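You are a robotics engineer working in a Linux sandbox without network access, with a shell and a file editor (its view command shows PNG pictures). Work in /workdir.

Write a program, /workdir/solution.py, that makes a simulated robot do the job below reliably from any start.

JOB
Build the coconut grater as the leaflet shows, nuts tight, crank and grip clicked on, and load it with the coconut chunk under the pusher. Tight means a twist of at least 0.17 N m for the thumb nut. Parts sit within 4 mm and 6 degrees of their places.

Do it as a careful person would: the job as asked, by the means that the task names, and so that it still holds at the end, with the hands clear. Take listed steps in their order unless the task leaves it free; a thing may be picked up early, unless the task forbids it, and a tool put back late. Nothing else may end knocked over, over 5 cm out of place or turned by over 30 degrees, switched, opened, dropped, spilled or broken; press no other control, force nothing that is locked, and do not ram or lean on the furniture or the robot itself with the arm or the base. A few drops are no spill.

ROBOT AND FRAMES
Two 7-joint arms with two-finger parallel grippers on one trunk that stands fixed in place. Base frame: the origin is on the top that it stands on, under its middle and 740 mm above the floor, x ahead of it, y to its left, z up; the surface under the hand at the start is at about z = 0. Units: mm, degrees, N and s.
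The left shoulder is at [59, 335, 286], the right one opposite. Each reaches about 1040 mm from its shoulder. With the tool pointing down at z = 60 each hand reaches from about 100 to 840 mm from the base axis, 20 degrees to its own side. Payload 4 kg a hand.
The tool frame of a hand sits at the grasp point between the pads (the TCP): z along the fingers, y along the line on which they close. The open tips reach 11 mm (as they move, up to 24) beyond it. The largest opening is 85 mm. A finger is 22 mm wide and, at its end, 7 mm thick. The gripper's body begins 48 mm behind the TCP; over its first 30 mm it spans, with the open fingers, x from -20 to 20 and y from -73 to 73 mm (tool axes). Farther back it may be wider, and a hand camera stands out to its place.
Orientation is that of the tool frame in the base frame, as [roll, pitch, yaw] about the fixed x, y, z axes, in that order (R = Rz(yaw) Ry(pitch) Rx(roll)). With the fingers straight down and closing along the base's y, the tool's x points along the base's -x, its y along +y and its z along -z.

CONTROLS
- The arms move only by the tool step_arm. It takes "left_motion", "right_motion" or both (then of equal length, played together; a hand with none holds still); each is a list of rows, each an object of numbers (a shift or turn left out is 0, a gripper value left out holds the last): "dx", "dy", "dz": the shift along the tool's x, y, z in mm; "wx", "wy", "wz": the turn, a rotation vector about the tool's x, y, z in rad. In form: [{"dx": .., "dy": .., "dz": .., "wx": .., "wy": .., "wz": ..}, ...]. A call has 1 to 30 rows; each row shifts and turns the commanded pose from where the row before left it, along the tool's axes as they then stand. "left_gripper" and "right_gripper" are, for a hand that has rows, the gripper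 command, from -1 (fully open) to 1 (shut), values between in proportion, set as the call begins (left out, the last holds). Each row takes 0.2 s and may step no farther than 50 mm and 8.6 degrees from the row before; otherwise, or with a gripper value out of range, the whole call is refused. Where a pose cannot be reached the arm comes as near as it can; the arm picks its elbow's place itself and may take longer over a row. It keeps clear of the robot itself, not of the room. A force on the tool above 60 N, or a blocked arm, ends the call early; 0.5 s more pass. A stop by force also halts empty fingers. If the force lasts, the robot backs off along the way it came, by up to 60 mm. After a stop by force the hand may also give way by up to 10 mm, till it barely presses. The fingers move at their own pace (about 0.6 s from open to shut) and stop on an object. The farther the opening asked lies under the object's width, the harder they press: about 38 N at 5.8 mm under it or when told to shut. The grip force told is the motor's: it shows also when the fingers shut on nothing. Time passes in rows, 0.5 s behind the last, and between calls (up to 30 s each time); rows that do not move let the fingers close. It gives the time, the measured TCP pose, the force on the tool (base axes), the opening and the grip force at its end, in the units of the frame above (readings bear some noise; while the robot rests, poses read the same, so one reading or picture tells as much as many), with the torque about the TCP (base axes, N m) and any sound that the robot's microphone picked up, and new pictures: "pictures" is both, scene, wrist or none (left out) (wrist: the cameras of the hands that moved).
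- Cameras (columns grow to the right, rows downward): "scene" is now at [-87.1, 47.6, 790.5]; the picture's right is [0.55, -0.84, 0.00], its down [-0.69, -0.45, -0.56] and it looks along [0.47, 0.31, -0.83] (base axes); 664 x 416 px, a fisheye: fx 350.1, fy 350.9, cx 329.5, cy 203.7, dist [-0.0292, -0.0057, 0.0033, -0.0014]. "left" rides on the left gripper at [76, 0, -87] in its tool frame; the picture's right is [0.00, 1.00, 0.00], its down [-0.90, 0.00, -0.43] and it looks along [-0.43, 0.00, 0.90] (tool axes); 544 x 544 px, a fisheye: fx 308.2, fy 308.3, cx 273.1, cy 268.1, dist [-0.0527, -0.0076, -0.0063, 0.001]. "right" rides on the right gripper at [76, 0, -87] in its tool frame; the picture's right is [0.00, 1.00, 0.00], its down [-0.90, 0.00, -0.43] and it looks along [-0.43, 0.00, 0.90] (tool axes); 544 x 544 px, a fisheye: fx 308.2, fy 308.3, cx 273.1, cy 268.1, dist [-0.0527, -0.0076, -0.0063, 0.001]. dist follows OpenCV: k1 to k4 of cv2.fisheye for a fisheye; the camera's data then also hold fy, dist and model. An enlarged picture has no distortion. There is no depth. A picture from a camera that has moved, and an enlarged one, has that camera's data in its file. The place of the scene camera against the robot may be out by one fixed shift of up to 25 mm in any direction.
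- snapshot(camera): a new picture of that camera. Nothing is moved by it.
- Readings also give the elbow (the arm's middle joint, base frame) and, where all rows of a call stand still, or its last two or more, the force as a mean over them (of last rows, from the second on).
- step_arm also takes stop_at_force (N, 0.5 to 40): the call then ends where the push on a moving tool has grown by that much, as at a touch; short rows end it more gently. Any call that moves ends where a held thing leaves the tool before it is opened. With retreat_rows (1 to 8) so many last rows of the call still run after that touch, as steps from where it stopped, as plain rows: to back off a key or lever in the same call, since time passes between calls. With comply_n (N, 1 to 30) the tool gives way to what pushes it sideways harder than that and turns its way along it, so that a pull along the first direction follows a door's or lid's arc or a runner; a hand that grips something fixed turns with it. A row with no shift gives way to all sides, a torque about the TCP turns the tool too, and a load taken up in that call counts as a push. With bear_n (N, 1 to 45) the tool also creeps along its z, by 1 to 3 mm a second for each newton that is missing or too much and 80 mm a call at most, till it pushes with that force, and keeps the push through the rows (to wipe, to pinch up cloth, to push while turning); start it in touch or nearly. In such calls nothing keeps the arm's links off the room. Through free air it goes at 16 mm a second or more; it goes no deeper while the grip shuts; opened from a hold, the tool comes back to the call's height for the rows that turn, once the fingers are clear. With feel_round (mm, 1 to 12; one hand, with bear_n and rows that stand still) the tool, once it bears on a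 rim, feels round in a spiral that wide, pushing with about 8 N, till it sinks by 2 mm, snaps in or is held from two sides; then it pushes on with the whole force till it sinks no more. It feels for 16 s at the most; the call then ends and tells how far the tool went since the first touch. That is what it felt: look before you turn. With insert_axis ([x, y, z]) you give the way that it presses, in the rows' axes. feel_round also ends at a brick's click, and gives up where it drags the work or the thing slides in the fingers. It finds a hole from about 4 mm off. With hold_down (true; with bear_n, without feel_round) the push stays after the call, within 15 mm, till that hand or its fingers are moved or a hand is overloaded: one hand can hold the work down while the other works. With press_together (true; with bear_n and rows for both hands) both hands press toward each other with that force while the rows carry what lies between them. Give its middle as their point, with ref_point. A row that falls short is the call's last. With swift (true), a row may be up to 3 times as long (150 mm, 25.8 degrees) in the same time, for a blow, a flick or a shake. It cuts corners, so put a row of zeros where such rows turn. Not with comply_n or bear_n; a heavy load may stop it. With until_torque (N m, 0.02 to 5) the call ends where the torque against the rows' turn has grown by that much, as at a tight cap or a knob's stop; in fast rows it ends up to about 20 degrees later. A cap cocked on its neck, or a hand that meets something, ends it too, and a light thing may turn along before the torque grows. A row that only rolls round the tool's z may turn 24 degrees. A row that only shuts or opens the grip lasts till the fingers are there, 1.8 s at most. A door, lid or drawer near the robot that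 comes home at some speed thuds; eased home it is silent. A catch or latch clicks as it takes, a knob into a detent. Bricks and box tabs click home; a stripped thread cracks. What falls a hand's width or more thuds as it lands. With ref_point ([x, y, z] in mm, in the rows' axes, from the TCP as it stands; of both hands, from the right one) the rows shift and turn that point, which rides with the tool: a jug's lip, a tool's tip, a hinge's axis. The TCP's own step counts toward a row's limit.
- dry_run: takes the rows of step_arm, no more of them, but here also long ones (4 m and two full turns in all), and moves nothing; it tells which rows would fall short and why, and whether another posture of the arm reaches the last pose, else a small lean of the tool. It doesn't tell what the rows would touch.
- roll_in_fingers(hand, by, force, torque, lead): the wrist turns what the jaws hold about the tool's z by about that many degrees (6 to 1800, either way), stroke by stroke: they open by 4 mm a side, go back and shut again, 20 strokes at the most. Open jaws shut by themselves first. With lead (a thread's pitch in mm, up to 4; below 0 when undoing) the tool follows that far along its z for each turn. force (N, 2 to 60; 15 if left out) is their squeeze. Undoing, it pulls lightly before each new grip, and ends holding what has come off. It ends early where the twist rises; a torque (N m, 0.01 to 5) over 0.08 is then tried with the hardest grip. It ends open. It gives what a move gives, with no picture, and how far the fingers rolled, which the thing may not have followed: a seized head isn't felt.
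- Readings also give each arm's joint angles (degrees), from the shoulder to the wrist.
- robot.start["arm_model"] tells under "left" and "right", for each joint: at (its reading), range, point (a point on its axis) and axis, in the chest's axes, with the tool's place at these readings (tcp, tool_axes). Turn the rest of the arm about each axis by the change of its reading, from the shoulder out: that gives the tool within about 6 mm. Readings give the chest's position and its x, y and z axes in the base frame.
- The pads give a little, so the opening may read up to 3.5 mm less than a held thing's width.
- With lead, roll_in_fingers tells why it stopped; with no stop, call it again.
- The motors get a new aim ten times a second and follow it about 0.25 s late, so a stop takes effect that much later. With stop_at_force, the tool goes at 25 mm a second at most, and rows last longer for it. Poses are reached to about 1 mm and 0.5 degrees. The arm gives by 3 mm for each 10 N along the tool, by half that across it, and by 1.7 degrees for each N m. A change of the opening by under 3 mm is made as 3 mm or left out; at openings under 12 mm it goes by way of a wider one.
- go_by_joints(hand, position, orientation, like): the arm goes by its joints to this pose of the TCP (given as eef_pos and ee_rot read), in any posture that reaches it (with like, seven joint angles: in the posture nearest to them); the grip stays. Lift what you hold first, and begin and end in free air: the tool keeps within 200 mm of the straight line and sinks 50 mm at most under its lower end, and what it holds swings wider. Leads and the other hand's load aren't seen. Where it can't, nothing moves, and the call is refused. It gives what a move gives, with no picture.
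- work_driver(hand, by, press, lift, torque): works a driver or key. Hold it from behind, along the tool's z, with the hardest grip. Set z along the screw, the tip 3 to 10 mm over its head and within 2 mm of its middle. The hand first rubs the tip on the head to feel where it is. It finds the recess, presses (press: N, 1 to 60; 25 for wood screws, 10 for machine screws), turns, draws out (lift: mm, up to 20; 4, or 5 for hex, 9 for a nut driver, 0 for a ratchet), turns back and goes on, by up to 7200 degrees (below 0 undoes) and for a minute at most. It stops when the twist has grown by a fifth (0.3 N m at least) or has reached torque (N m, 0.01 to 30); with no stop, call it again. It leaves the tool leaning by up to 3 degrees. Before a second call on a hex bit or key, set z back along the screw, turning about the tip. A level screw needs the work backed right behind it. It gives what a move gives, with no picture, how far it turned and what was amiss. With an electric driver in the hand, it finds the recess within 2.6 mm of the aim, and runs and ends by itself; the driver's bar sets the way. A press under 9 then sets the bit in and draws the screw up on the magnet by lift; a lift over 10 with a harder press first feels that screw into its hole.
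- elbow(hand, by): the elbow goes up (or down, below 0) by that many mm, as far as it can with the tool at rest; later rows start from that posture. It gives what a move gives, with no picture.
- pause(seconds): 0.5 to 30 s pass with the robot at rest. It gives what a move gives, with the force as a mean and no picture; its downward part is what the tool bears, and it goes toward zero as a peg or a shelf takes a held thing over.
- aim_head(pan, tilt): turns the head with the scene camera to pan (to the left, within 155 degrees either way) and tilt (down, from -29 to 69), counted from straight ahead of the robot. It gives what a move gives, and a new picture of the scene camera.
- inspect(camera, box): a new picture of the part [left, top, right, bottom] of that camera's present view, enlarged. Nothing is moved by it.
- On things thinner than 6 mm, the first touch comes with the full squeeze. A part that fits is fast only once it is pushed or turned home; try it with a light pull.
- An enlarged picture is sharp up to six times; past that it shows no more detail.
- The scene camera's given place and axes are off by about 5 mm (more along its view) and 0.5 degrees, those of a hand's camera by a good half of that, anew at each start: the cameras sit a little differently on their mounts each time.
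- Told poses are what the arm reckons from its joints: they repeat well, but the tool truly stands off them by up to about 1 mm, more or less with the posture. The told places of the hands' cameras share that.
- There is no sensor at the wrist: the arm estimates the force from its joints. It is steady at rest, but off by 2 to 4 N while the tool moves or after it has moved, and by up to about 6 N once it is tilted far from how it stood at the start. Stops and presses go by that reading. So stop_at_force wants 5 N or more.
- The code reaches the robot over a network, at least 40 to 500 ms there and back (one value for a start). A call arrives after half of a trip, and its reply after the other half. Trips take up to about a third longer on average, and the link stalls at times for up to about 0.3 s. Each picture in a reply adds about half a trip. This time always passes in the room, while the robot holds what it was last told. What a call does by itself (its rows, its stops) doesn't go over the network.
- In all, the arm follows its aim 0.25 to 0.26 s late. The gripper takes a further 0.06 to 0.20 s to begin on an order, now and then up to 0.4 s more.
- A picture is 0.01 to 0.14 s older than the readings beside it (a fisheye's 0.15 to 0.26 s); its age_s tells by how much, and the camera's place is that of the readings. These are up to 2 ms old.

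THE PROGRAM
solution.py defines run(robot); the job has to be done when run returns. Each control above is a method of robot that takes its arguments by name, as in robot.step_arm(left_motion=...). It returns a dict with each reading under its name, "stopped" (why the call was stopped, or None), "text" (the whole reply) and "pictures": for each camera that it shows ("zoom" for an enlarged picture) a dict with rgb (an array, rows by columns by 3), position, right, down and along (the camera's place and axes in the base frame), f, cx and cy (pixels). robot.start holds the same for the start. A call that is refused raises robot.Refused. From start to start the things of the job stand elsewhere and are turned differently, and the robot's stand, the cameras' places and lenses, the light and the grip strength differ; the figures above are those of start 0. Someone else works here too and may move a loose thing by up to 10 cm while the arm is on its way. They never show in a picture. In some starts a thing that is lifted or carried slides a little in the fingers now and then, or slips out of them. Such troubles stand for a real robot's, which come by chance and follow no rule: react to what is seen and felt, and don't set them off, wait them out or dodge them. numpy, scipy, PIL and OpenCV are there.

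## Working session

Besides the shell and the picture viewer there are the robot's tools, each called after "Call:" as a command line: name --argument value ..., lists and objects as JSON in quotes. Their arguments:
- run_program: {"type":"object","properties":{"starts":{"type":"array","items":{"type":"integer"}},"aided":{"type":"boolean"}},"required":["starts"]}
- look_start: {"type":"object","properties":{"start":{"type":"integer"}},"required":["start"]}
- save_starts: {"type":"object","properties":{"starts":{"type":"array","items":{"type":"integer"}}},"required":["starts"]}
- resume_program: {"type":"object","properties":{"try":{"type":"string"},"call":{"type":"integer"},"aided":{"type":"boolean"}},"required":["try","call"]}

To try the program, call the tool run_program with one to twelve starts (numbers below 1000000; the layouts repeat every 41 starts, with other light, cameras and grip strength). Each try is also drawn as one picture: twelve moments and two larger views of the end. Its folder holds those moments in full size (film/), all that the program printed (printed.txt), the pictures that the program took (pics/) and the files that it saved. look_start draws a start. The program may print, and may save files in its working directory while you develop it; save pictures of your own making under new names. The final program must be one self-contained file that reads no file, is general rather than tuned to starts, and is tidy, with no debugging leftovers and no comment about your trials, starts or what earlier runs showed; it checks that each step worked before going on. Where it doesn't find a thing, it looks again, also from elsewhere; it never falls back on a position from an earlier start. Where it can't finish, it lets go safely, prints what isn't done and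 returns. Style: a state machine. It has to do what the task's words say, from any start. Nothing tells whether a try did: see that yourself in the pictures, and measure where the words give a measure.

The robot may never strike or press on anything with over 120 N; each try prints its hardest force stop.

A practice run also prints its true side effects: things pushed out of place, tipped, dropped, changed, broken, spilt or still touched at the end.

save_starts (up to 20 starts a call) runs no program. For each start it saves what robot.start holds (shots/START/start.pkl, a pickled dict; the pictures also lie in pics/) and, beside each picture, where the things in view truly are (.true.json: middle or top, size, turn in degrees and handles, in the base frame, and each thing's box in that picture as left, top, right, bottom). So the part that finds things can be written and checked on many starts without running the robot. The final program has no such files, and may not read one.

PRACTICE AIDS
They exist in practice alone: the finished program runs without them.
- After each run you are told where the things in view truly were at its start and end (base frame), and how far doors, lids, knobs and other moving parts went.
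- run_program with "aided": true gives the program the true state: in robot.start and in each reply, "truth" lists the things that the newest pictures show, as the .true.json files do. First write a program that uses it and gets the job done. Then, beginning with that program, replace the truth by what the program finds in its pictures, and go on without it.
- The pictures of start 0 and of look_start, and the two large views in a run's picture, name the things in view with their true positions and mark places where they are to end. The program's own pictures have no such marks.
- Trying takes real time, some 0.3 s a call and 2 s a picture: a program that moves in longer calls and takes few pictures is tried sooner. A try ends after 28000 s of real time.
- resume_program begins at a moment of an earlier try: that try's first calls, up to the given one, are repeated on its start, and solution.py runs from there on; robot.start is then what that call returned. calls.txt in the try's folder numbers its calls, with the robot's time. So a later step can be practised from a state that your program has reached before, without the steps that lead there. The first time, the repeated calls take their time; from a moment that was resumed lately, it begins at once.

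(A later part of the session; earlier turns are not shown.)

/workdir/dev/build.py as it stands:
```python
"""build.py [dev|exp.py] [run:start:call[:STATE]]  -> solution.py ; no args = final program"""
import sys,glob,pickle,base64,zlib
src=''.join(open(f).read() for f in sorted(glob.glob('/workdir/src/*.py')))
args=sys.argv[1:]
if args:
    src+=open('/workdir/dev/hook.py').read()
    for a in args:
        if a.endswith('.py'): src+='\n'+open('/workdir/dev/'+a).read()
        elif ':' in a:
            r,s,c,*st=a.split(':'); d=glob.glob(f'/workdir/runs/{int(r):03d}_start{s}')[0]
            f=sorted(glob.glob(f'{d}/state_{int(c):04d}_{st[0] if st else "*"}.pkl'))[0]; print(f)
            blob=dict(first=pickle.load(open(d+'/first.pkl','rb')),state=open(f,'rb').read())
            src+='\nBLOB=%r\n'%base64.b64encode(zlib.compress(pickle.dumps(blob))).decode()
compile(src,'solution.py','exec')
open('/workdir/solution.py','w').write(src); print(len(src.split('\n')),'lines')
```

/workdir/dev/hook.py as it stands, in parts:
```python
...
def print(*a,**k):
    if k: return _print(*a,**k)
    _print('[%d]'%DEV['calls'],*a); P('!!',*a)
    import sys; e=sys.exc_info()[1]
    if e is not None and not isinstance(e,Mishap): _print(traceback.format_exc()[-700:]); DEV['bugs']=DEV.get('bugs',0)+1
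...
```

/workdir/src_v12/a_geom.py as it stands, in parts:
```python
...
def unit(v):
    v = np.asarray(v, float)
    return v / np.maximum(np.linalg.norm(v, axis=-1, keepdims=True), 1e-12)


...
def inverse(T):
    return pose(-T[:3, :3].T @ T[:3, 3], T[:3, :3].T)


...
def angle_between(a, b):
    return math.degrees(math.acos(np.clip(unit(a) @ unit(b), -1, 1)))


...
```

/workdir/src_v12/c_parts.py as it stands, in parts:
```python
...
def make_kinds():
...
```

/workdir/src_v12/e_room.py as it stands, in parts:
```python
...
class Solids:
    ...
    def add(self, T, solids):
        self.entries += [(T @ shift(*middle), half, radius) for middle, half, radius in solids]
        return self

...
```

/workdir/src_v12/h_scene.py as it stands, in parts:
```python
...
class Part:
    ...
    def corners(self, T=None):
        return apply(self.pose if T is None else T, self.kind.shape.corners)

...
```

```bash
cd /workdir && cat src/i_choice.py && cat src/g_plan.py
```

```text
# ----------------------------------------------------------------------------
# Choosing which hand takes a part how, and whether it is set down on the way.
# ----------------------------------------------------------------------------

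LOOK = shift(0, 0, -105)
HOVER = shift(-20, 0, -65)
LEAD_IN = 9.0
STROKE = 30.0
PAD_CORNERS = Shape(pads(24)).corners
CHUTE_GRASPS = grasps((0, 0, 62), -Z, Y, 41.5, 14, (-30, -45, -15), spare=20, best_tilt=-30)
CRANK_PIN_GRASPS = grasps((0, 0, 16.5), -Y, X, 7.5, 8.5, (15, 30, 45), spare=20, best_tilt=30, side_cost=1.5)

CRAMPED = 12.0
SET_DOWN_PRICE = 6.0
FAILURE_PRICE = 4.0
TUMBLE_PRICE = 60.0


@dataclass
class Plan:
    """A hand, its grasp, which of the part's like sides it is used on, the tool's path and the postures at its ends.

    spot: the pose in which the part is to be set down. helper: the plan for the other hand to steady the grater.
    """
    arm: Arm
    grasp: Grasp
    turned: np.ndarray
    path: np.ndarray
    first: np.ndarray
    last: np.ndarray
    price: float
    spot: np.ndarray = None
    helper: 'Plan' = None


@dataclass
class Ways:
    """Paths of the tool, each for one place of the part, one of its like sides and one of the grasps."""
    grasps: list
    paths: np.ndarray
    place: np.ndarray
    turned: np.ndarray
    grasp: np.ndarray
    prices: np.ndarray = None

    def priced(self, part, carrying, around, built, spare=(0, -6)):
        """Prices the paths by the room that they leave the hand, and its load between the keys carrying.

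        spare: the least room that the hand and the load must keep from the things around.
        """
        self.prices = np.full(len(self.paths), np.inf)
        for k in np.unique(self.grasp):
            grasp, live = self.grasps[k], np.flatnonzero(self.grasp == k)
            hand, load = hand_spheres(grasp.opening), cover(part.kind.solids, inverse(grasp.tool))
            live = live[above_table(self.paths[live], np.concatenate([hand, hand_spheres(grasp.width)])) > 0.3]
            self.prices[live] = grasp.cost / 2
            for spheres, keys, solids, least, wanted in ((hand, slice(None), around, spare[0], 20),
                                                         (hand, slice(None), built, 0, 5),
                                                         (load, carrying, around, spare[1], 10)):
                live = live[np.isfinite(self.prices[live])]
                if len(live):
                    room = room_for(self.paths[live, keys], spheres, solids)
                    self.prices[live] += 2 * crowding(room - least, wanted - least)
        return self


class Options:
    """The postures in which an arm can follow ways."""

    def __init__(self, arm, ways, solids, helper=None):
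        found = postures(arm, ways.paths, ways.prices, solids, 5000)
        self.arm, self.ways, self.helper = arm, ways, helper
        self.path, self.first, self.last, self.price = found.path, found.first, found.last, found.price
        self.place, self.grasp = ways.place[self.path], ways.grasp[self.path]

    def cheapest(self, places=1):
        """The least price for each place and grasp."""
        table = np.full((places, len(self.ways.grasps)), np.inf)
        np.minimum.at(table, (self.place, self.grasp), self.price)
        return table

    def plans(self, onward=0.0, spots=None):
        """The best few plans from where the arm is, at most two for a path."""
        totals = self.price + onward + effort(self.arm.joints[None], self.first)[0]
        chosen = []
        for k in np.argsort(totals)[:200]:
            if np.isfinite(totals[k]) and len(chosen) < 8 and (self.path[chosen] == self.path[k]).sum() < 2:
                chosen.append(k)
        return [Plan(self.arm, self.ways.grasps[self.grasp[k]], self.ways.turned[self.path[k]], self.ways.paths[self.path[k]],
                     self.first[k], self.last[k], totals[k], None if spots is None else spots[self.place[k]], self.helper)
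                for k in chosen]


def lifted(tool):
    return moved(tool, max(70, 210 - tool[2, 3]) * Z)


def exits(scene, part):
    """Shifts that free a part which is stuck on the way to its seat, or lies under the grater; none if it may go straight up."""
    if part.host is None or not part.host.fitted:
        return []
    off = part.pose[:3, 3] - part.target[:3, 3]
    if np.linalg.norm(np.cross(off, part.inward)) < 6 and np.linalg.norm(off) < part.travel + 3:
        return [-part.inward * (part.travel + LEAD_IN)]
    shifts = np.array([200 * Z] + [90 * level(way) + rise * Z for rise in (65, 25) for way in range(0, 360, 45)])
    paths = np.array([(moved(part.pose, 10 * s / s[2] * min(s[2] / 50, 1)), moved(part.pose, s)) for s in shifts])
    room = np.minimum(room_for(paths, cover(part.kind.solids, np.eye(4)), scene.built(part) + scene.around(part)), 4)
    ranks = np.argsort(-room, kind='stable')[:5]
    return [] if room[0] > room.max() - 1 else list(shifts[ranks[room[ranks] > room.max() - 2]])


def table_ways(scene, part, grasps, places=None):
    """Paths that take the part from where it lies, or from other places; backward, they put it there."""
    turns, shifts = np.array(part.kind.symmetries), exits(scene, part) if places is None else []
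    tools = (part.pose[None] if places is None else places)[:, None, None] @ turns[:, None] @ np.array([g.tool for g in grasps])
    upright = (tools[..., 2, 2] < -0.25) & (np.abs(tools[..., 2, 1]) < 0.45)
    place, side, grasp, way = np.nonzero(upright[..., None].repeat(len(shifts) or 1, -1))
    paths = [(T @ LOOK, T, moved(T, shifts[k]) if shifts else lifted(T)) for T, k in zip(tools[place, side, grasp], way)]
    ways = Ways(grasps, np.reshape(paths, (-1, 3, 4, 4)), place, turns[side], grasp)
    around, load = scene.around(part), cover(part.kind.solids, part.pose)
    overlap = min(around.clearance(load[None, :, :3], load[:, 3])[0], 0) if places is None else 0
    return ways.priced(part, slice(1, 3), around, scene.built(part), (0, overlap - 6))


def tumble_ways(scene, part, grasp, cell):
    """Paths that let the part go just over the table, so far tilted that it falls on another side; and its poses there."""
    tools = np.array([pose(cell) @ turn(Z, yaw) @ turn(level(way), tilt) @ turn(Y, 180)
                      for yaw in range(0, 360, 45) for way in range(0, 360, 45) for tilt in (40, 52, 64)])
    lowest = (part.corners(inverse(grasp.tool)) @ tools[:, 2, :3].T).min(0)
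    tools[:, 2, 3] += np.maximum(3 - lowest, 4 - above_table(tools[:, None], hand_spheres(grasp.opening)))
    spots, count = tools @ inverse(grasp.tool), len(tools)
    ways = Ways([grasp], np.array([(lifted(T), T, T @ LOOK) for T in tools]), np.arange(count),
                np.tile(np.eye(4), (count, 1, 1)), np.zeros(count, int))
    ways.priced(part, slice(0, 2), scene.around(part), scene.built(part))
    ways.prices += (tools[:, 2, 3] + lowest) / 3 + 25 * spots[:, 2, :3] @ part.pose[2, :3]
    return ways, spots


def fit_path(part, home):
    """The tool's poses for a fitting: hovering, about to enter, letting go, drawn back."""
    before = moved(home, -part.inward * (part.travel + LEAD_IN))
    if part.fastening == 'drops':
        mouth = apply(part.host.pose, part.host.kind.shape.high * Z)[2]
        home = moved(home, max(mouth + 3 - apply(home, PAD_CORNERS)[:, 2].min(), 0) * Z)
    hover = before @ HOVER
    return moved(hover, -part.inward * max((hover - before)[:3, 3] @ part.inward, 0)), before, home, home @ LOOK


def fit_ways(scene, part, grasps, beside):
    turns = np.array(part.turns or part.kind.symmetries)
    homes = part.target @ turns[:, None] @ np.array([g.tool for g in grasps])
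    side, grasp = np.nonzero((homes[..., 2, 2] < 0.1) & [g.fitting for g in grasps])
    paths = np.reshape([fit_path(part, home) for home in homes[side, grasp]], (-1, 4, 4, 4))
    ways = Ways(grasps, paths, np.zeros(len(paths), int), turns[side], grasp)
    ways.priced(part, slice(0, 3), scene.around(part) + beside, scene.built(part), (4, 4))
    if part.fastening == 'screws':
        ways.paths = np.concatenate([paths, paths[:, 2:3] @ turn(Z, STROKE), paths[:, 2:3] @ turn(Z, -STROKE)], 1)
    return ways


def steady_plans(scene, part, arm):
    """Ways to hold the grater by its chute, leaning away from the crank."""
    hood = scene.hood
    paths = np.array([(hood.ideal @ g.tool @ LOOK, hood.ideal @ g.tool) for g in CHUTE_GRASPS])
    count = len(paths)
    ways = Ways(CHUTE_GRASPS, paths, np.zeros(count, int), np.tile(np.eye(4), (count, 1, 1)), np.arange(count))
    ways.priced(hood, slice(0, 2), scene.around(part), Solids())
    return Options(arm, ways, scene.around(part) + scene.built(part)).plans()


def handle_arc(grip):
    """How far the crank's handle is from where it hangs, at steps on its way there."""
    crank = grip.host
    places = [(crank.pose @ turn(Z, -angle) @ grip.seat)[:3, 3] for angle in np.linspace(0, crank.swung, 7)]
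    return np.array(places) - places[-1]


def swing_ways(scene, beside):
    """Paths that take the crank by its handle and lead it round, the hand not turning, till it hangs."""
    grip, crank = scene.grip, scene.grip.host
    grasps = [g for g in grip.kind.grasps if g.fitting] if grip.fitted else CRANK_PIN_GRASPS
    turns = np.array(grip.kind.symmetries)
    tools = grip.ideal @ turns[:, None] @ np.array([g.tool for g in grasps])
    side, grasp = np.nonzero(tools[..., 2, 2] < 0.1)
    arcs = [[moved(T, offset) for offset in handle_arc(grip)] for T in tools[side, grasp]]
    paths = np.array([(arc[0] @ LOOK, *arc[::2], arc[-1] @ LOOK) for arc in arcs])
    ways = Ways(grasps, paths, np.zeros(len(paths), int), turns[side], grasp)
    built = scene.built(crank).add(crank.pose, crank.kind.solids[:1])
    return ways.priced(grip, slice(1, 5), scene.around() + beside, built, (4, 0))


def free_places(scene, part):
    """Poses in which the part could lie on free patches of the table."""
    cells = GRID[::6, ::6][(scene.area & (GRID[..., 0] > 60))[::6, ::6]]
    solids = scene.around(part) + scene.workspace() + Solids(balls=[np.append(scene.due.middle, 90)] * (part is not scene.due))
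    room = solids.clearance(cells[:, None] + np.array([10, 60, 150])[:, None] * Z, np.zeros(3), 200) - part.kind.shape.radius
    merit = np.where(room > 10, np.minimum(room, 85) - 0.06 * np.linalg.norm(cells - (340, 0, 0), axis=1), -np.inf)
    places = []
    for _ in range(3):
        if np.isfinite(merit.max()):
            cell = cells[merit.argmax()]
            merit[np.linalg.norm(cells - cell, axis=1) < 160] = -np.inf
            for rest in part.kind.rests:
                period = 360 / len(part.kind.symmetries) if abs(rest[2, 2]) > 0.99 else 360
                places += [pose(cell) @ turn(Z, yaw) @ rest for yaw in np.arange(0, period, 45)]
    return np.reshape(places, (-1, 4, 4))


class Planner:
    """Finds the ways to handle one part."""

    def __init__(self, scene, part, arms):
        self.scene, self.part, self.arms = scene, part, arms
        self.due = part is scene.due
        self.later = scene.ahead(part)

    def other(self, arm):
        return self.arms[arm is self.arms[0]]

    def options(self, arm, ways):
        other = self.other(arm)
        return Options(arm, ways, self.scene.around(self.part) + self.scene.built(self.part) + arm_solids(other, other.rest))

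    def at_grater(self, scene, arm, make_ways, steadied):
        """The options for work on the grater, on ways made to pass the other hand, which steadies it if that is asked."""
        part, other = scene.parts[self.scene.parts.index(self.part)], self.other(arm)
        helpers = steady_plans(scene, part, other)[::2] if steadied else [None]
        tried = []
        for helper in helpers or [None]:
            beside = arm_solids(other, other.rest, *((helper.first, helper.last) if helper else ()))
            ways = make_ways(beside)
            ways.prices += helper.price / 2 if helper else 0.0 if helpers else np.inf
            tried.append(Options(arm, ways, scene.around(part) + scene.built(part) + beside, helper))
            if tried[-1].cheapest().min() < CRAMPED / 2:
                break
        return min(tried, key=lambda options: options.cheapest().min())

    def fittings(self, arm, grasps):
        """The options for fitting the part when it is due."""
        part = self.later.parts[self.scene.parts.index(self.part)]
        return self.at_grater(self.later, arm, partial(fit_ways, self.later, part, grasps), part.fastening == 'clicks')

    def swing_plans(self):
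        """Ways to lead the crank round, the best first."""
        plans = [plan for arm in self.arms for plan in self.at_grater(self.scene, arm, partial(swing_ways, self.scene), True).plans()]
        return sorted(plans, key=lambda plan: plan.price + plan.arm.resting)

    def penalties(self, arm):
        """For each grasp, a price for the times that it has failed with this arm."""
        return np.array([FAILURE_PRICE * sum(side == arm.side and g is grasp for side, g in self.part.failures)
                         for grasp in self.part.kind.grasps])

    def stops(self):
        """Poses to set the part down in, the price of going on from each, and the prices of each arm and grasp there."""
        grasps, places = self.part.kind.grasps, free_places(self.scene, self.part)
        ways = table_ways(self.scene, self.part, grasps, places)
        there = np.array([self.options(arm, ways).cheapest(len(places)) for arm in self.arms])
        fitting = np.array([self.fittings(arm, grasps).cheapest() + self.penalties(arm) for arm in self.arms])
        fitting = fitting if self.due else np.minimum(fitting, 40)
        onward = SET_DOWN_PRICE + (there + fitting).min((0, 2))
        again = (there + onward[:, None]).min(1, keepdims=True, initial=np.inf)
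        return places, SET_DOWN_PRICE + (there + np.minimum(fitting, again)).min((0, 2)), there

    def fetchings(self):
        ways = table_ways(self.scene, self.part, self.part.kind.grasps)
        return [self.options(arm, ways) for arm in self.arms]

    def fetch_price(self):
        return min(options.cheapest().min() for options in self.fetchings())

    def fetch_plans(self):
        """Ways to fetch the part from which the job can go on, the best first."""
        fetchings, plans = self.fetchings(), []
        for fetch in fetchings:
            fetch.price += self.penalties(fetch.arm)[fetch.grasp] + (0.0 if self.other(fetch.arm).resting else 0.7)
            if self.part is self.scene.base:
                plans += fetch.plans()
            elif self.due and len(fetch.path):
                fitting, onward = self.fittings(fetch.arm, self.part.kind.grasps), np.full(len(fetch.path), np.inf)
                for k in np.intersect1d(fetch.grasp, fitting.grasp):
                    a, b = fetch.grasp == k, fitting.grasp == k
                    onward[a] = (effort(fetch.last[a], fitting.first[b]) + fitting.price[b]).min(1)
                plans += fetch.plans(onward)
< truncated lines 284-308 >
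...n.price)


def building_price(scene, arms, base):
    """The price of the hardest sideways fitting with the base at that pose, were no loose part in the way."""
    scene = scene.ahead(scene.base)
    scene.move(scene.base, base)
    for part in scene.parts[1:]:
        part.pose = None
    worst = 0.0
    for part in scene.parts[:0:-1]:
        if abs((part.host.ideal[:3, :3] @ part.way)[2]) < 0.5 and np.isfinite(worst):
            planner = Planner(scene, part, arms)
            worst = max(worst, min(planner.fittings(arm, part.kind.grasps).cheapest().min() for arm in arms))
    return worst


def better_base(scene, arms):
    """A pose close by for the base, if the grater can hardly be built where it stands."""
    base = scene.base
    best, least = None, building_price(scene, arms, base.pose) - SET_DOWN_PRICE
    if least < CRAMPED - SET_DOWN_PRICE:
        return None
    poses = np.array([moved(base.pose @ turn(Z, yaw), reach * level(way)) for yaw in (0, 12, -12, 24, -24)
                      for reach, way in [(0, 0)] + [(r, w) for r in (20, 40) for w in range(0, 360, 45)]])
    fixed = scene.furniture + scene.clutter
    sides = np.array([(40, -140, 40, 0), (200, 0, 80, 0), (230, 0, 200, 0)])
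    room = sum(fixed.clearance(placed(point[None], poses), np.zeros(1), 90) for point in sides)
    paths = np.stack([np.tile(base.pose, (len(poses), 1, 1)), poses], 1)
    plate = cover(base.kind.solids[:1], np.eye(4))
    room -= np.where(room_for(paths, plate, fixed) > 2, 0, np.inf) + 25 * (room_for(paths, plate, scene.around()) < 2)
    for T in poses[np.argsort(-room)[:8]]:
        price = building_price(scene, arms, T)
        if price < least:
            best, least = T, price
    return best


def in_the_way(scene, goal):
    """The loose parts that the base would run into on its way to that pose."""
    path, plate = np.array([[scene.base.pose, goal]]), cover(scene.base.kind.solids[:1], np.eye(4))
    return [part for part in scene.parts if not part.fitted and room_for(path, plate, scene.solids(lambda p: p is part))[0] < 2]


def cornered(scene, part, arms):
    """Tells whether the grater, as it grows, will shut in a part that is still easy to take."""
    later = scene.ahead(part)
    then = Planner(later, later.parts[scene.parts.index(part)], arms).fetch_price()
    part.checked = then < CRAMPED or part.moves >= 2
    return not part.checked and Planner(scene, part, arms).fetch_price() + SET_DOWN_PRICE < then


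def blockers(scene, part, arms):
    """The loose parts that stand near a part or its seat: first those whose removal alone makes way."""
    def distance(other):
        return min(np.linalg.norm((other.middle - point)[:2]) for point in (part.middle, part.target[:3, 3] - 60 * part.inward))

    near = sorted((p for p in scene.parts if not p.fitted and p is not part and p.moves < 3 and distance(p) < 200), key=distance)
    for other in near:
        trial = scene.ahead(part)
        trial.parts[scene.parts.index(other)].pose = None
        if Planner(trial, trial.due, arms).fetch_plans():
            yield other
    yield from (other for other in near if not other.moves)


# ----------------------------------------------------------------------------
# Postures for a path of the tool, and the way from posture to posture.
# ----------------------------------------------------------------------------

@dataclass
class Postures:
    """Postures from which an arm can follow paths: which path, the joints at its ends, the price."""
    path: np.ndarray
    first: np.ndarray
    last: np.ndarray
    price: np.ndarray


def sweep(paths, stride=14.0):
    """Paths (count, keys, 4, 4) with poses added between their keys, which differ little in turn."""
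    legs = []
    for k in range(paths.shape[1] - 1):
        A, B = paths[:, k, None], paths[:, k + 1, None]
        count = math.ceil(np.linalg.norm((B - A)[..., :3, 3], axis=-1).max() / stride) + 1
        legs.append(A + np.linspace(0, 1, count)[:, None, None] * (B - A))
    return np.concatenate(legs, 1)


def placed(spheres, tools):
    return spheres[:, :3] @ np.swapaxes(tools[..., :3, :3], -1, -2) + tools[..., None, :3, 3]


def room_for(paths, spheres, solids):
    """The least clearance of spheres that ride along each path."""
    centres = placed(spheres, sweep(paths))
    return solids.clearance(centres.reshape(-1, len(spheres), 3), spheres[:, 3], 25).reshape(len(paths), -1).min(1)


def above_table(paths, spheres):
    return (placed(spheres, paths)[..., 2] - spheres[:, 3]).min((1, 2))


def arm_clearance(chain, tools, links, solids):
    """How far the links are from the room and the table, and the hand from the upper arm."""
    hand = placed(np.array([(0, 0, -20, 0), (0, 0, -120, 0), (70, 0, -130, 0)]), tools)
    own = np.linalg.norm(hand[:, :, None] - links[:, None, :3], axis=3).min((1, 2)) - 125
    return np.minimum.reduce([solids.clearance(links, chain.radii), (links[..., 2] - chain.radii).min(1), own])


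def postures(arm, paths, prices, solids, most):
    """Finds and prices the postures for the cheapest paths."""
    chain, prices = arm.chain, np.where(arm.shuns(paths).any(1), np.inf, prices)
    chosen = np.argsort(prices)[:most]
    chosen = chosen[np.isfinite(prices[chosen])]
    if not len(chosen):
        return Postures(chosen, np.zeros((0, 7)), np.zeros((0, 7)), np.zeros(0))
    index, joints = chain.seeds(paths[chosen, 0])
    path, first, price = chosen[index], None, np.zeros(len(index))
    for k in range(paths.shape[1] if len(path) else 0):
        joints, arrived, links = chain.track(joints, paths[path, k])
        here = chain.strain(joints) + crowding(arm_clearance(chain, paths[path, k], links, solids) - 8, 45)
        price = np.maximum(price, np.where(arrived & (chain.margin(joints) > 6), here, np.inf))
        first = joints if first is None else first
    good = np.isfinite(price)
    return Postures(path[good], (joints if first is None else first)[good], joints[good], price[good] + prices[path[good]])


def effort(a, b):
    """A price for the joint travel from each of the postures a to each of b."""
    return (np.abs(a[:, None] - b) * (1.0, 1.0, 0.8, 0.8, 0.4, 0.5, 0.25)).sum(2) * 0.3


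def room_in(arm, joints, solids):
    """The room that the arm, its hand and its load have in each of the postures, and the tool's poses there."""
    chain, spheres = arm.chain, arm.spheres()
    tools, points, _ = chain.forward(joints)
    centres = placed(spheres, tools)
    return np.minimum.reduce([solids.clearance(centres, spheres[:, 3]), (centres[..., 2] - spheres[:, 3]).min(1),
                              arm_clearance(chain, tools, chain.link_spheres(points), solids)]), tools


def fall_risk(arm, tools):
    """A price for how far the load would fall from these poses of the tool, and how near the table's rear edge."""
    if not len(arm.load):
        return np.zeros(len(tools))
    centres = placed(arm.load, tools)
    height, depth = (centres[..., 2] - arm.load[:, 3]).min(1), centres[..., 0].min(1)
    return (height / 200) ** 2 + (np.maximum(200 - depth, 0) / 100) ** 2


def least_prices(starts, ends):
    return 1 + 0.3 * np.abs(ends - starts).max(-1)


def leg_prices(arm, starts, ends, solids):
    """Prices moves of the joints from starts to ends; one that the robot would not make directly is barred."""
    lengths = np.abs(ends - starts).max(1)
    count = int(np.clip(lengths.max() * 10, 8, 30))
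    shares = np.linspace(0, 1, count)[:, None]
    clearance, tools = room_in(arm, (starts[:, None] + shares * (ends - starts)[:, None]).reshape(-1, 7), solids)
    clearance = clearance.reshape(len(starts), count)
    at_ends = clearance[:, :1] + shares.T * (clearance[:, -1:] - clearance[:, :1])
    needed = np.minimum(at_ends - 5, 20)
    way = tools[:, :3, 3].reshape(len(starts), count, 3)
    stray = np.linalg.norm(way - (way[:, :1] + shares * (way[:, -1:] - way[:, :1])), axis=2).max(1)
    sink = np.minimum(way[:, 0, 2], way[:, -1, 2]) - way[..., 2].min(1)
    price = least_prices(starts, ends) + 6 * (np.maximum(1 - clearance / 50, 0) ** 2).mean(1) \
        + (lengths + 0.3) * fall_risk(arm, tools).reshape(-1, count).mean(1)
    return np.where((clearance > needed).all(1) & (stray < 170) & (sink < 35), price, np.inf)


def steps_off(tool, length):
    """Poses a short straight way off the tool's: up, back along the fingers, and all round."""
    ways = [Z, -tool[:3, 2]] + [unit(level(angle) + rise * Z) for angle in range(0, 360, 45) for rise in (0, 1)]
    return np.array([moved(tool, length * way) for way in ways])


def forecourts(arm, posture, solids):
    """The few postures close to this one that are easiest to get to and have the most room."""
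    ends = steps_off(arm.tool_at(posture), 80)
    starts = np.tile(posture, (len(ends), 1))
    found, arrived, _ = arm.chain.track(starts, ends, 8)
    prices = leg_prices(arm, starts, found, solids) + crowding(room_in(arm, found, solids)[0], 60) - 0.003 * ends[:, 2, 3]
    return found[np.argsort(np.where(arrived, prices, np.inf))[:3]]


def usable(arm, joints, solids):
    return joints[(arm.chain.margin(joints) > 8) & (room_in(arm, joints, solids)[0] > 15)]


def waypoints(arm, start, goal, solids):
    """Postures between two others: close to them, or with the hand raised, lowered or drawn toward the middle of the room."""
    chain = arm.chain
    shares = np.linspace(0, 1, 5)[:, None]
    joints = start + shares * (goal - start)
    tools = chain.forward(joints)[0]
    line = tools[0, :3, 3] + shares * (tools[-1, :3, 3] - tools[0, :3, 3])
    middle = np.tile([360, 0.45 * chain.points[0, 1], 430], (5, 1))
    raised = np.column_stack([line[:, :2], np.maximum(line[:, 2] + 90, 350)])
    places = [raised, (raised + middle) / 2, middle]
    if len(arm.load):
        places += [line, line + 50 * Z] + [line * (1, 1, 0) + 190 * Z + 110 * level(way) for way in range(0, 360, 90)]
    targets = np.tile(tools, (len(places), 1, 1))
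    targets[:, :3, 3] = np.concatenate(places)
    found, arrived, _ = chain.track(np.tile(joints, (len(places), 1)), targets, 8)
    return np.concatenate([joints[1:-1], found[arrived], forecourts(arm, start, solids), forecourts(arm, goal, solids)])


def scattered(arm, start, goal, solids):
    """Postures strewn round two others, near and far."""
    spreads = np.radians(np.geomspace(8, 45, 300))[:, None] * np.random.default_rng(0).normal(size=(300, 7))
    return np.concatenate([usable(arm, posture + spreads, solids)[::2][:70] for posture in (start, goal)])


def cheapest_way(arm, nodes, solids):
    """The cheapest way over the postures from the first to the last, or None; legs are priced as they are needed."""
    last = len(nodes) - 1
    spent, before, done = np.full(len(nodes), np.inf), np.zeros(len(nodes), int), np.zeros(len(nodes), bool)
    ahead = least_prices(nodes, nodes[last])
    spent[0] = ahead[last] = 0
    for _ in range(40):
        hopes = np.where(done, np.inf, spent + ahead)
        k = hopes.argmin()
        if k == last or not np.isfinite(hopes[k]):
            break
        done[k] = True
        least = spent[k] + least_prices(nodes, nodes[k])
        live = np.flatnonzero(~done & (least < spent) & (least + ahead < spent[last]))
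        if len(live):
            totals = spent[k] + leg_prices(arm, np.tile(nodes[k], (len(live), 1)), nodes[live], solids)
            before[live[totals < spent[live]]] = k
            spent[live] = np.minimum(spent[live], totals)
    if not np.isfinite(spent[last]):
        return None
    way = [last]
    while way[0]:
        way.insert(0, before[way[0]])
    return nodes[way]


def route(arm, start, goal, solids):
    """The postures by which the arm gets from start to goal, or None."""
    if leg_prices(arm, start[None], goal[None], solids)[0] < 3.2:
        return [goal]
    nodes = usable(arm, waypoints(arm, start, goal, solids), solids)
    way = cheapest_way(arm, np.vstack([goal, nodes, start]), solids)
    if way is None:
        way = cheapest_way(arm, np.vstack([goal, nodes, scattered(arm, start, goal, solids), start]), solids)
    return None if way is None else [*way[-2:0:-1], goal]


def room_toward(arm, ends, solids, begin=0.0):
    """The room that the arm keeps on short straight moves of its tool, from a share of the way on."""
    joints, arrived, links = arm.chain.track(np.tile(arm.joints, (len(ends), 1)), ends, 6)
    paths, spheres = np.stack([arm.tool + begin * (ends - arm.tool), ends], 1), arm.spheres()
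    room = np.minimum.reduce([room_for(paths, spheres, solids), above_table(paths, spheres),
                              arm_clearance(arm.chain, ends, links, solids)])
    return np.where(arrived & (arm.chain.margin(joints) > 6), room, -np.inf)


def peek(arm, part, solids):
    """A pose close by from which the camera sees the host's peg, past the fingers and the part in them."""
    middle = part.host.pose @ shift(*part.peg_middle) @ swing(Z, part.way)
    spots = apply(middle, [12 * level(a) + z * part.travel * Z for a in range(0, 360, 45) for z in (-0.5, 0, 0.5)])
    screens = np.concatenate([arm.screens(), apply(part.held, part.kind.shape.triangles)])
    offsets = np.array([(x, y, 0) for x in (0, -30, -60) for y in (0, 35, -35, 70, -70)])
    tools = np.array([arm.tool @ shift(*offset) for offset in offsets])
    room = room_toward(arm, tools, solids)
    merit = np.where(room >= min(room[0], 8) - 1, -0.001 * np.linalg.norm(offsets, axis=1), -np.inf)
    for k, T in enumerate(tools):
        camera = T @ arm.camera
        ray = middle[:3, 3] - camera[:3, 3]
        merit[k] += unhidden(apply(inverse(T), spots), arm.camera[:3, 3], screens).mean() \
            - 0.003 * angle_between(ray, -Z) - (angle_between(ray, camera[:3, 2]) > 40)
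    return tools[merit.argmax()]


def vantages(arm, target, distance, slants):
    """Tool poses from which the camera sees a point clear of the fingers, priced by how far off the slants they are."""
    ways = [Z] + [apply(turn(level(a), tilt), Z) for tilt in (15, 30, 45, 58) for a in range(0, 360, 30)]
    tools = [tool_pose(target + distance * way, -way, level(roll)) @ turn(X, -19) @ inverse(arm.camera)
             for way in ways for roll in range(0, 360, 45)]
    return np.array(tools), np.repeat([(min(angle_between(way, s) for s in slants) / 15) ** 2 for way in ways], 8)


def arm_solids(arm, *all_joints, margin=0.0):
    """The room that an arm takes up in these postures."""
    chain = arm.chain
    hand = np.array([(0, 0, -5, 36), (0, 34, -62, 40), (0, -34, -62, 40), (0, 0, -115, 52), (0, 0, -160, 52),
                     (85, 0, -104, 32), (64, 0, -158, 52)], float)
    tools, points, _ = chain.forward(np.array(all_joints))
    centres = np.concatenate([chain.link_spheres(points), placed(hand, tools)], 1)
    radii = np.concatenate([chain.radii, hand[:, 3]]) + margin
    return Solids(balls=[np.append(centre, radius) for posture in centres for centre, radius in zip(posture, radii)])
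```

```bash
cd /workdir && cat src/d_view.py | sed -n 90,212p; cat dev/states.py dev/load.py dev/e27.py dev/t58.py
```

```text
    sigma = 0.9 if span < 12 else 1.6
    offsets = np.arange(-math.ceil(span / stride) - 2, math.ceil(span / stride) + 3) * stride
    grid = (pixels[:, None, None] + offsets[:, None, None] * normals[:, None, None]
            + np.array([-2.0, 0.0, 2.0])[:, None] * sigma * tangents[:, None, None])
    profile = view.sample(grid, sigma).mean(2)
    slope = np.linalg.norm(profile[:, 2:] - profile[:, :-2], axis=2) * sigma / stride
    before, here, after = slope[:, :-2], slope[:, 1:-1], slope[:, 2:]
    offsets = offsets[2:-2]
    contrast = np.clip((here - 1.5) / 4.0, 0, 1) * (here >= before) * (here > after)
    merit = contrast * here ** 0.3 * np.exp(-1.5 * (offsets / span) ** 2)
    rows, best = np.arange(len(points)), merit.argmax(1)
    a, b, c = before[rows, best], here[rows, best], after[rows, best]
    found = offsets[best] + stride * np.clip(0.5 * (a - c) / np.minimum(a - 2 * b + c, -1e-6), -0.5, 0.5)
    return Match(points, normals, pixels + found[:, None] * normals, contrast[rows, best], silhouette, scale)


def edge_maps(view, blur):
    """For each of eight directions, how near each pixel is to an edge that faces that way."""
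    if ('maps', blur) not in view.cache:
        tone = view.smooth(0.9 if blur < 2.5 else 1.3)
        gx, gy = (cv2.Sobel(tone, cv2.CV_32F, *order, scale=0.25) for order in ((1, 0), (0, 1)))
        xx, yy, xy = (gx * gx).sum(2), (gy * gy).sum(2), (gx * gy).sum(2)
        facing = 0.5 * np.arctan2(2 * xy, xx - yy)
        slope = np.sqrt(xx + yy) * (0.9 if blur < 2.5 else 1.3)
        u, v = np.meshgrid(*(np.arange(n, dtype=np.float32) for n in view.size))
        ridge = np.ones(slope.shape, bool)
        for s in (1, -1):
            ridge &= slope >= cv2.remap(slope, u + s * np.cos(facing), v + s * np.sin(facing), cv2.INTER_LINEAR)
        strength = np.clip((slope - 2.0) / 5.0, 0, 1) * ridge
        maps = []
        for k in range(8):
            wide = cv2.dilate(strength * np.clip((np.cos(2 * (facing - k * np.pi / 8)) - 0.5) / 0.35, 0, 1).astype(np.float32),
                              cv2.getStructuringElement(cv2.MORPH_ELLIPSE, (2 * round(blur) + 1,) * 2))
            maps.append(cv2.GaussianBlur(wide, (0, 0), 0.6 * blur))
        view.cache['maps', blur] = np.array(maps)
    return view.cache['maps', blur]


def scan(view, shape, poses, tolerance, count=160):
    """Scores poses of a shape that lie close together by the picture edges under its edges."""
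    middle = poses[len(poses) // 2]
    points, directions, _ = shape.outline(apply(inverse(middle), view.eye), count)
    world = apply(middle, points)
    keep = view.shows(view.project(world)) & unhidden(world, view.eye, view.screens)
    if keep.sum() < 12:
        return np.zeros(len(poses))
    maps = edge_maps(view, max(1, round(tolerance * view.scale(apply(middle, shape.middle)))))
    rotations, origins = poses[:, :3, :3].transpose(0, 2, 1), poses[:, None, :3, 3]
    pixels = view.project(points[keep] @ rotations + origins)
    tangents = view.project((points + directions)[keep] @ rotations + origins) - pixels
    bins = np.round(np.arctan2(tangents[..., 0], -tangents[..., 1]) * 8 / np.pi).astype(int) % 8
    u, v = np.clip(np.round(pixels), 0, view.size - 1).astype(int).transpose(2, 0, 1)
    return maps[bins, v, u].mean(1)


def fit(sights, spread, reaches, start=None):
    """Finds the values that lay shapes on their edges, and the share of edge points that agree.

    A sight is (view, shape, place); place(values) gives the shape's pose. The values are
    expected within spread of zero.
    """
    spread = np.asarray(spread, float)
    values = np.zeros(len(spread)) if start is None else np.array(start, float)
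    free = np.flatnonzero(spread)
    prior = 1 / spread[free] ** 2

    def errors(at):
        return np.concatenate([m.errors(view, place(at)) for m, (view, _, place) in zip(matches, sights)])

    for reach in reaches:
        matches = [match_edges(view, shape, place(values), reach) for view, shape, place in sights]
        trust = np.concatenate([m.weights * np.where(m.silhouette, 1.0, 0.6) for m in matches])
        if len(trust) < 12:
            return values, 0.0
        blur = np.concatenate([np.full(len(m.weights), max(0.35 * reach, 0.6 / m.scale)) for m in matches])
        miss = errors(values)
        nudges = 0.01 * spread[free, None] * np.eye(len(spread))[free]
        slopes = np.stack([(errors(values + d) - miss) / d.sum() for d in nudges], 1)
        for _ in range(3):
            weights = 0.15 * trust / (blur * (1 + (miss / blur) ** 2)) ** 2
            change = -np.linalg.solve(slopes.T @ (slopes * weights[:, None]) + np.diag(prior),
                                      slopes.T @ (weights * miss) + prior * values[free])
            values[free] += change
            miss = miss + slopes @ change
    near = np.concatenate([np.full(len(m.weights), max(0.5, 1.0 / m.scale)) for m in matches])
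    return values, float(np.concatenate([m.weights for m in matches]) @ (np.abs(miss) < near) / max(len(miss), 40))


def locate(views, shape, guess, spread, frame=None, seeds=3):
    """Refines a pose; spread is how far it may be off along and about the axes of frame (mm, degrees)."""
    frame = shift(*apply(guess, shape.middle)) if frame is None else frame
    spread = np.concatenate([spread[:3], np.radians(spread[3:])])
    local = inverse(frame) @ guess

    def place(values):
        return frame @ from_twist(values) @ local

    lever = np.linalg.norm(apply(local, shape.corners), axis=1).max()
    extents = 2 * spread * (1, 1, 1, lever, lever, lever)
    pitch = 0.9
    while np.prod(2 * (extents // pitch) + 1) > 4000:
        pitch *= 1.15
    axes = [np.arange(-(e // pitch), e // pitch + 1) * pitch for e in extents]
    grid = np.stack(np.meshgrid(*axes, indexing='ij'), -1).reshape(-1, 6)
    twists = grid / (1, 1, 1, lever, lever, lever)
    moves = np.tile(np.eye(4), (len(grid), 1, 1))
    moves[:, :3, 3], moves[:, :3, :3] = twists[:, :3], Rotation.from_rotvec(twists[:, 3:]).as_matrix()
    merit = sum(scan(view, shape, frame @ moves @ local, 0.6 * pitch) for view in views) / len(views)
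    merit -= 0.01 * ((twists / np.maximum(spread, 1e-9)) ** 2).sum(1)
    results = []
    for _ in range(seeds):
        k = merit.argmax()
        if results and merit[k] < 0.75 * top:
            break
        top = merit[k] if not results else top
        reaches = [r for r in (3.0, 2.0) if r < 1.5 * pitch] + [1.4, 1.0, 0.7]
        values, score = fit([(view, shape, place) for view in views], spread, reaches, twists[k])
        results.append((score - 0.005 * ((values / np.maximum(spread, 1e-9)) ** 2).sum(), score, place(values)))
        merit[np.linalg.norm(grid - grid[k], axis=1) < 2.1 * pitch] = -1
    _, score, found = max(results, key=lambda r: r[0])
    return found, score


exec(open('/workdir/dev/load.py').read()); exec(open('/workdir/dev/fake.py').read())
import zlib,io,re
_h=open('/workdir/dev/hook.py').read()
DEV={}
exec(_h[_h.index('def fixed(job)'):_h.index('def wrap_states')])
_jobs={}
def job_at(fn):
    d=os.path.dirname(fn)
    if d not in _jobs: _jobs[d]=Job(FakeRobot(pickle.load(open(d+'/first.pkl','rb'))))
    job=_jobs[d]; load_state(job,open(fn,'rb').read()); job.link.readings.update(DEV['readings']); return job
_maps={}
def zmap(d):
    if d not in _maps:
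        cs=[int(l.split()[0]) for l in open(d+'/calls.txt') if 'inspect' in l and 'refused' not in l.lower()]
        ps=sorted(glob.glob(d+'/pics/*_zoom.json'),key=lambda f:int(os.path.basename(f).split('_')[0]))
        _maps[d]=dict(zip(cs[len(cs)-len(ps):],ps))
    return _maps[d]
def zoom(d,call,arm):
    f=zmap(d)[call]; j=json.load(open(f)); j['rgb']=np.array(Image.open(f[:-4]+'png').convert('RGB'))
    v=View(j,arm.mount); v.screens=apply(v.told@inverse(arm.camera),arm.screens()); return v
def zooms(d,lo,hi): return [c for c in range(lo,hi+1) if c in zmap(d)]
def call_of(fn): return int(os.path.basename(fn).split('_')[1])
import glob,pickle,json,time,sys,os
for f in sorted(glob.glob('/workdir/src/*.py')): exec(compile(open(f).read(),f,'exec'))
from PIL import Image
np.set_printoptions(precision=2,suppress=True,linewidth=200)
def overlay(view,items,up=1,col=(0,0,255)):
    im=cv2.resize(view.rgb,None,fx=up,fy=up,interpolation=cv2.INTER_CUBIC)
    for shape,T in items:
        p,_,s=shape.outline(apply(inverse(T),view.eye),900); w=apply(T,p); w=w[unhidden(w,view.eye,view.screens)]
        for u in (view.project(w)+0.5)*up-0.5:
            if 0<=u[0]<im.shape[1]-1 and 0<=u[1]<im.shape[0]-1: im[int(round(u[1])),int(round(u[0]))]=col
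    return im
def sheet(ims,fn,cols=4,size=544):
    ims=[cv2.resize(i,(size,size),interpolation=cv2.INTER_AREA) if i.shape[:2]!=(size,size) else i for i in ims]
    while len(ims)%cols: ims.append(ims[0]*0)
    Image.fromarray(np.vstack([np.hstack(ims[i:i+cols]) for i in range(0,len(ims),cols)])).save(fn)
def loadview(fn):
    v=View.__new__(View); vars(v).update(pickle.load(open(fn,'rb'))); v.cache={}; return v
def show(T):
    return '%s rpy%s'%(T[:3,3].round(1),Rotation.from_matrix(T[:3,:3]).as_euler('xyz',degrees=True).round(1))
def rpy(p,a): return pose(p,Rotation.from_euler('xyz',a,degrees=True).as_matrix())
# practice only: lets parts fall at random moments, to exercise the recovery
DEV.update(mishaps=28,cpu=2000,simtime=4200,doom=None,dropped=set())
def fall(job):
    DEV['doom']=None; arm=job.arm
    P('TESTDROP',job.part.kind.label,DEV['state'],apply(arm.tool@job.part.held,job.part.kind.shape.middle).round())
    arm.follow([arm.tool]*4,job.plan.grasp.width+12)
    raise Mishap('test drop')
_travel=Body.travel
def travel(self,arm,joints):
    if DEV['doom']=='transit' and len(arm.load):
        other=self.other(arm); way=route(arm,arm.joints,joints,self.scene.around()+self.scene.built()+arm_solids(other,other.joints))
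        if way:
            k=DEV['rng'].integers(len(way)); a=([arm.joints]+way)[k]
            all(arm.go(q) for q in way[:k]+[a+DEV['rng'].uniform(0.2,0.9)*(way[k]-a)]); fall(DEV['job'])
    return _travel(self,arm,joints)
Body.travel=travel
class DevJob(Job):
    def lift(self):
        rng=DEV.setdefault('rng',np.random.default_rng(int(abs(self.link.readings['time'])*1000)))
        k=self.scene.parts.index(self.part); DEV['doom']=None; DEV['searches']=0
        if k not in DEV['dropped']:
            DEV['dropped'].add(k)
            if rng.random()<(0.35 if k<7 else 0.6): DEV['doom']=rng.choice(['lift','transit','hover','entry'],p=[0.25,0.35,0.2,0.2])
        st=super().lift()
        if DEV['doom']=='lift': fall(self)
        return st
    def align(self):
        if DEV['doom']=='hover': fall(self)
        return super().align()
    def insert(self):
        if DEV['doom']=='entry':
            hover,before=fit_path(self.part,self.part.target@self.plan.turned@inverse(self.part.held))[:2]
            self.arm.way_out=[hover]; self.arm.glide(between(hover,before,[DEV['rng'].choice([0.6,1.0])])[0]); fall(self)
        return super().insert()
exec(open('/workdir/dev/states.py').read())
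np.set_printoptions(precision=1,suppress=True,linewidth=200)
_h=open('/workdir/dev/hook.py').read(); exec(_h[_h.index('def overlay'):_h.index('_locate=locate')])
d='runs/049_start16'; job=job_at(d+'/state_0562_SEARCH.pkl'); sc=job.scene; grip=sc.grip
tr=[t for t in job_at(d+'/state_0651_CHOOSE.pkl').link.readings['truth'] if 'grip' in t['name']]; print(tr)
job=job_at(d+'/state_0562_SEARCH.pkl'); sc=job.scene; grip=sc.grip
log=open(d+'/log.txt').read(); views=[]; ims=[]
for c in (569,574,590,632,639):
    for arm in job.arms:
        j=json.load(open(zmap(d)[c]))
    arm=job.arms[0]; v=zoom(d,c,arm); views.append(v)
    m=re.search(r'\[%d \d+s\]\s+blob \[ *([-\d.]+) +([-\d.]+)\]'%c,log); c0=np.array([float(m.group(1)),float(m.group(2)),0])
    blob=GRID[np.linalg.norm(GRID-c0,axis=2)<12]
    s=recognise(v,blob,[(grip.kind,r) for r in grip.kind.rests]); t=time.time()
    p=prop_up(sc.screened(v,grip),s,sc.solids(lambda p:p.known))
    print(c,'%.2f'%s.merit,'-> %.2f'%p.merit,p.middle,'tilt %.0f'%angle_between(p.pose[:3,2],Z),'yaw %.0f'%heading(p.pose[:3,2]),'clash',[q.kind.label for q in sc.parts if q.known and p.clashes(q)],'%.1fs'%(time.time()-t))
    Image.fromarray(overlay(v,[(grip.kind.shape,p.pose,(0,0,255))])).save('/tmp/P%d.jpg'%c)
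T,s=locate(views[1:4:2],grip.kind.shape,p.pose,(2,2,3,4,4,4)); print(s,apply(T,grip.kind.shape.middle),angle_between(T[:3,2],Z),heading(T[:3,2]))
```

```bash
cd /workdir && python3 dev/build.py >/dev/null; cat > dev/t62.py <<'E'
exec(open('/workdir/dev/load.py').read())
kinds=make_kinds()
from scipy.spatial import Delaunay
for name,k in kinds.items():
    if name=='base': continue
    sh=k.shape
    # centre of mass from closed meshes
    V=0;C=np.zeros(3)
    for p in sh.pieces:
        if not len(p.vertices) or not len(p.faces): continue
        t=p.vertices[p.faces]; v=np.einsum('ij,ij->i',t[:,0],np.cross(t[:,1],t[:,2]))/6
        if abs(v.sum())<1e-6: continue
        s=np.sign(v.sum()); V+=s*v.sum(); C+=s*(v[:,None]*t.sum(1)/4).sum(0)
    C/=V
    H=ConvexHull(sh.corners); eq=H.equations
    groups=[]
    for i,e in enumerate(eq):
        for g in groups:
            if e[:3]@g[0][:3]>0.9995: g[1].append(i); break
        else: groups.append((e,[i]))
    print(name,'com',C.round(1),'downs',[np.round(inverse(r)[:3,:3]@-Z,2).tolist() for r in k.rests])
    out=[]
    for e,idx in groups:
        n=e[:3]; pts=sh.corners[np.unique(H.simplices[idx])]
        a=unit(np.cross(n,X if abs(n[0])<0.8 else Y)); b=np.cross(n,a)
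        try: h2=ConvexHull(pts@np.array([a,b]).T)
        except Exception: continue
        m=-(h2.equations[:,:2]@(C@np.array([a,b]).T)+h2.equations[:,2]).max()
        height=-(n@C+e[3])
        if m>-1.0:
            near=min(angle_between(n,inverse(r@s)[:3,:3]@-Z) for r in k.rests for s in k.symmetries)
            if k.turned: near=min(abs(angle_between(n,Z)-angle_between(inverse(r)[:3,:3]@-Z,Z)) for r in k.rests)
            out.append((round(near),np.round(n,2).tolist(),round(m,1),round(height,1)))
    seen=set()
    for o in sorted(out,reverse=True):
        key=(o[0],o[2],o[3]) if k.turned else tuple(o[1])
        if o[0]>1 and key not in seen: seen.add(key); print('    off %d deg down %s margin %.1f height %.1f'%o)
E
OMP_NUM_THREADS=1 python3 dev/t62.py
```

```text
bowl com [-0.  -0.  18.3] downs [[0.0, 0.0, -1.0], [0.0, -0.0, 1.0]]
    off 57 deg down [0.84, -0.0, -0.55] margin 0.8 height 32.1
post com [-0.  -0.  46.2] downs [[0.0, 0.0, -1.0], [1.0, -0.0, -0.0], [0.0, 1.0, -0.0]]
    off 90 deg down [0.0, 0.0, 1.0] margin 7.0 height 54.8
pin com [-0.   0.   4.5] downs [[0.0, -1.0, -0.0], [0.0, -0.0, 1.0]]
    off 90 deg down [-0.0, -0.0, -1.0] margin 1.3 height 55.8
cradle com [ 1.9 -0.  28.1] downs [[0.0, 0.0, -1.0], [1.0, -0.0, -0.0], [-1.0, -0.0, -0.0], [0.0, 0.65, -0.76], [0.0, -0.65, -0.76], [0.61, -0.0, 0.79], [-0.61, -0.0, 0.79], [0.84, -0.0, -0.55], [-0.84, -0.0, -0.55]]
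    off 69 deg down [0.0, 0.94, 0.33] margin 2.6 height 69.2
    off 69 deg down [-0.0, -0.94, 0.33] margin 2.6 height 69.2
    off 38 deg down [-0.0, -0.0, 1.0] margin 0.1 height 41.7
drum com [ 0.   0.  28.7] downs [[0.0, 0.0, -1.0], [1.0, -0.0, -0.0]]
    off 90 deg down [-0.0, -0.0, 1.0] margin 4.3 height 63.8
hood com [ 1.8 -0.  27.1] downs [[0.0, 0.0, -1.0], [1.0, -0.0, -0.0], [-1.0, -0.0, -0.0], [0.0, -0.0, 1.0], [0.0, 0.84, 0.54], [0.0, -0.84, 0.54]]
    off 9 deg down [0.99, 0.01, 0.15] margin 0.4 height 26.7
    off 9 deg down [-0.99, 0.0, 0.16] margin 0.5 height 30.2
nut com [-0.   0.  14.6] downs [[0.0, 0.0, -1.0], [0.0, -0.0, 1.0], [1.0, -0.0, -0.0], [0.95, -0.0, -0.32]]
crank com [27.9 -0.   7.2] downs [[0.06, -1.0, -0.0], [0.06, 1.0, -0.0], [0.0, 0.0, -1.0], [-0.17, -0.0, 0.98]]
    off 87 deg down [1.0, 0.0, 0.0] margin 0.7 height 50.1
    off 85 deg down [0.97, 0.0, 0.25] margin 3.2 height 48.7
    off 80 deg down [-1.0, 0.0, 0.0] margin 1.2 height 39.7
    off 74 deg down [0.9, -0.0, 0.44] margin -0.1 height 49.8
    off 31 deg down [0.06, 0.85, -0.52] margin -0.6 height 12.4
    off 31 deg down [0.06, -0.85, -0.52] margin -0.6 height 12.4
    off 23 deg down [-0.13, 0.39, 0.91] margin -0.5 height 17.8
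    off 23 deg down [-0.13, -0.39, 0.91] margin -0.5 height 17.8
    off 20 deg down [-0.14, 0.33, 0.93] margin -0.9 height 17.7
    off 20 deg down [-0.14, -0.33, 0.93] margin -0.9 height 17.7
    off 3 deg down [-0.17, -0.06, 0.98] margin 0.2 height 17.1
    off 2 deg down [-0.17, 0.03, 0.98] margin -0.2 height 17.1
grip com [-0.   0.  23.8] downs [[0.0, -1.0, -0.04], [0.0, 0.0, -1.0], [0.0, -0.0, 1.0]]
chunk com [-0.  -0.  11.8] downs [[0.0, 0.0, -1.0], [1.0, -0.0, -0.0], [0.0, -0.0, 1.0]]
    off 55 deg down [0.58, 0.58, 0.58] margin 0.2 height 19.6
    off 55 deg down [0.58, 0.58, -0.58] margin 0.3 height 19.0
    off 55 deg down [0.58, -0.58, 0.58] margin 0.2 height 19.6
    off 55 deg down [0.58, -0.58, -0.58] margin 0.3 height 19.0
    off 55 deg down [-0.58, 0.58, 0.58] margin 0.2 height 19.6
    off 55 deg down [-0.58, 0.58, -0.58] margin 0.3 height 19.0
    off 55 deg down [-0.58, -0.58, 0.58] margin 0.2 height 19.6
    off 55 deg down [-0.58, -0.58, -0.58] margin 0.3 height 19.0
pusher com [-0.  0. 28.] downs [[0.0, 0.0, -1.0], [1.0, -0.0, -0.0], [0.0, -0.0, 1.0]]
    off 48 deg down [0.67, 0.67, 0.34] margin -0.2 height 25.3
    off 48 deg down [0.67, -0.67, 0.34] margin -0.2 height 25.3
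    off 48 deg down [-0.67, 0.67, 0.34] margin -0.2 height 25.3
    off 48 deg down [-0.67, -0.67, 0.34] margin -0.2 height 25.3
```

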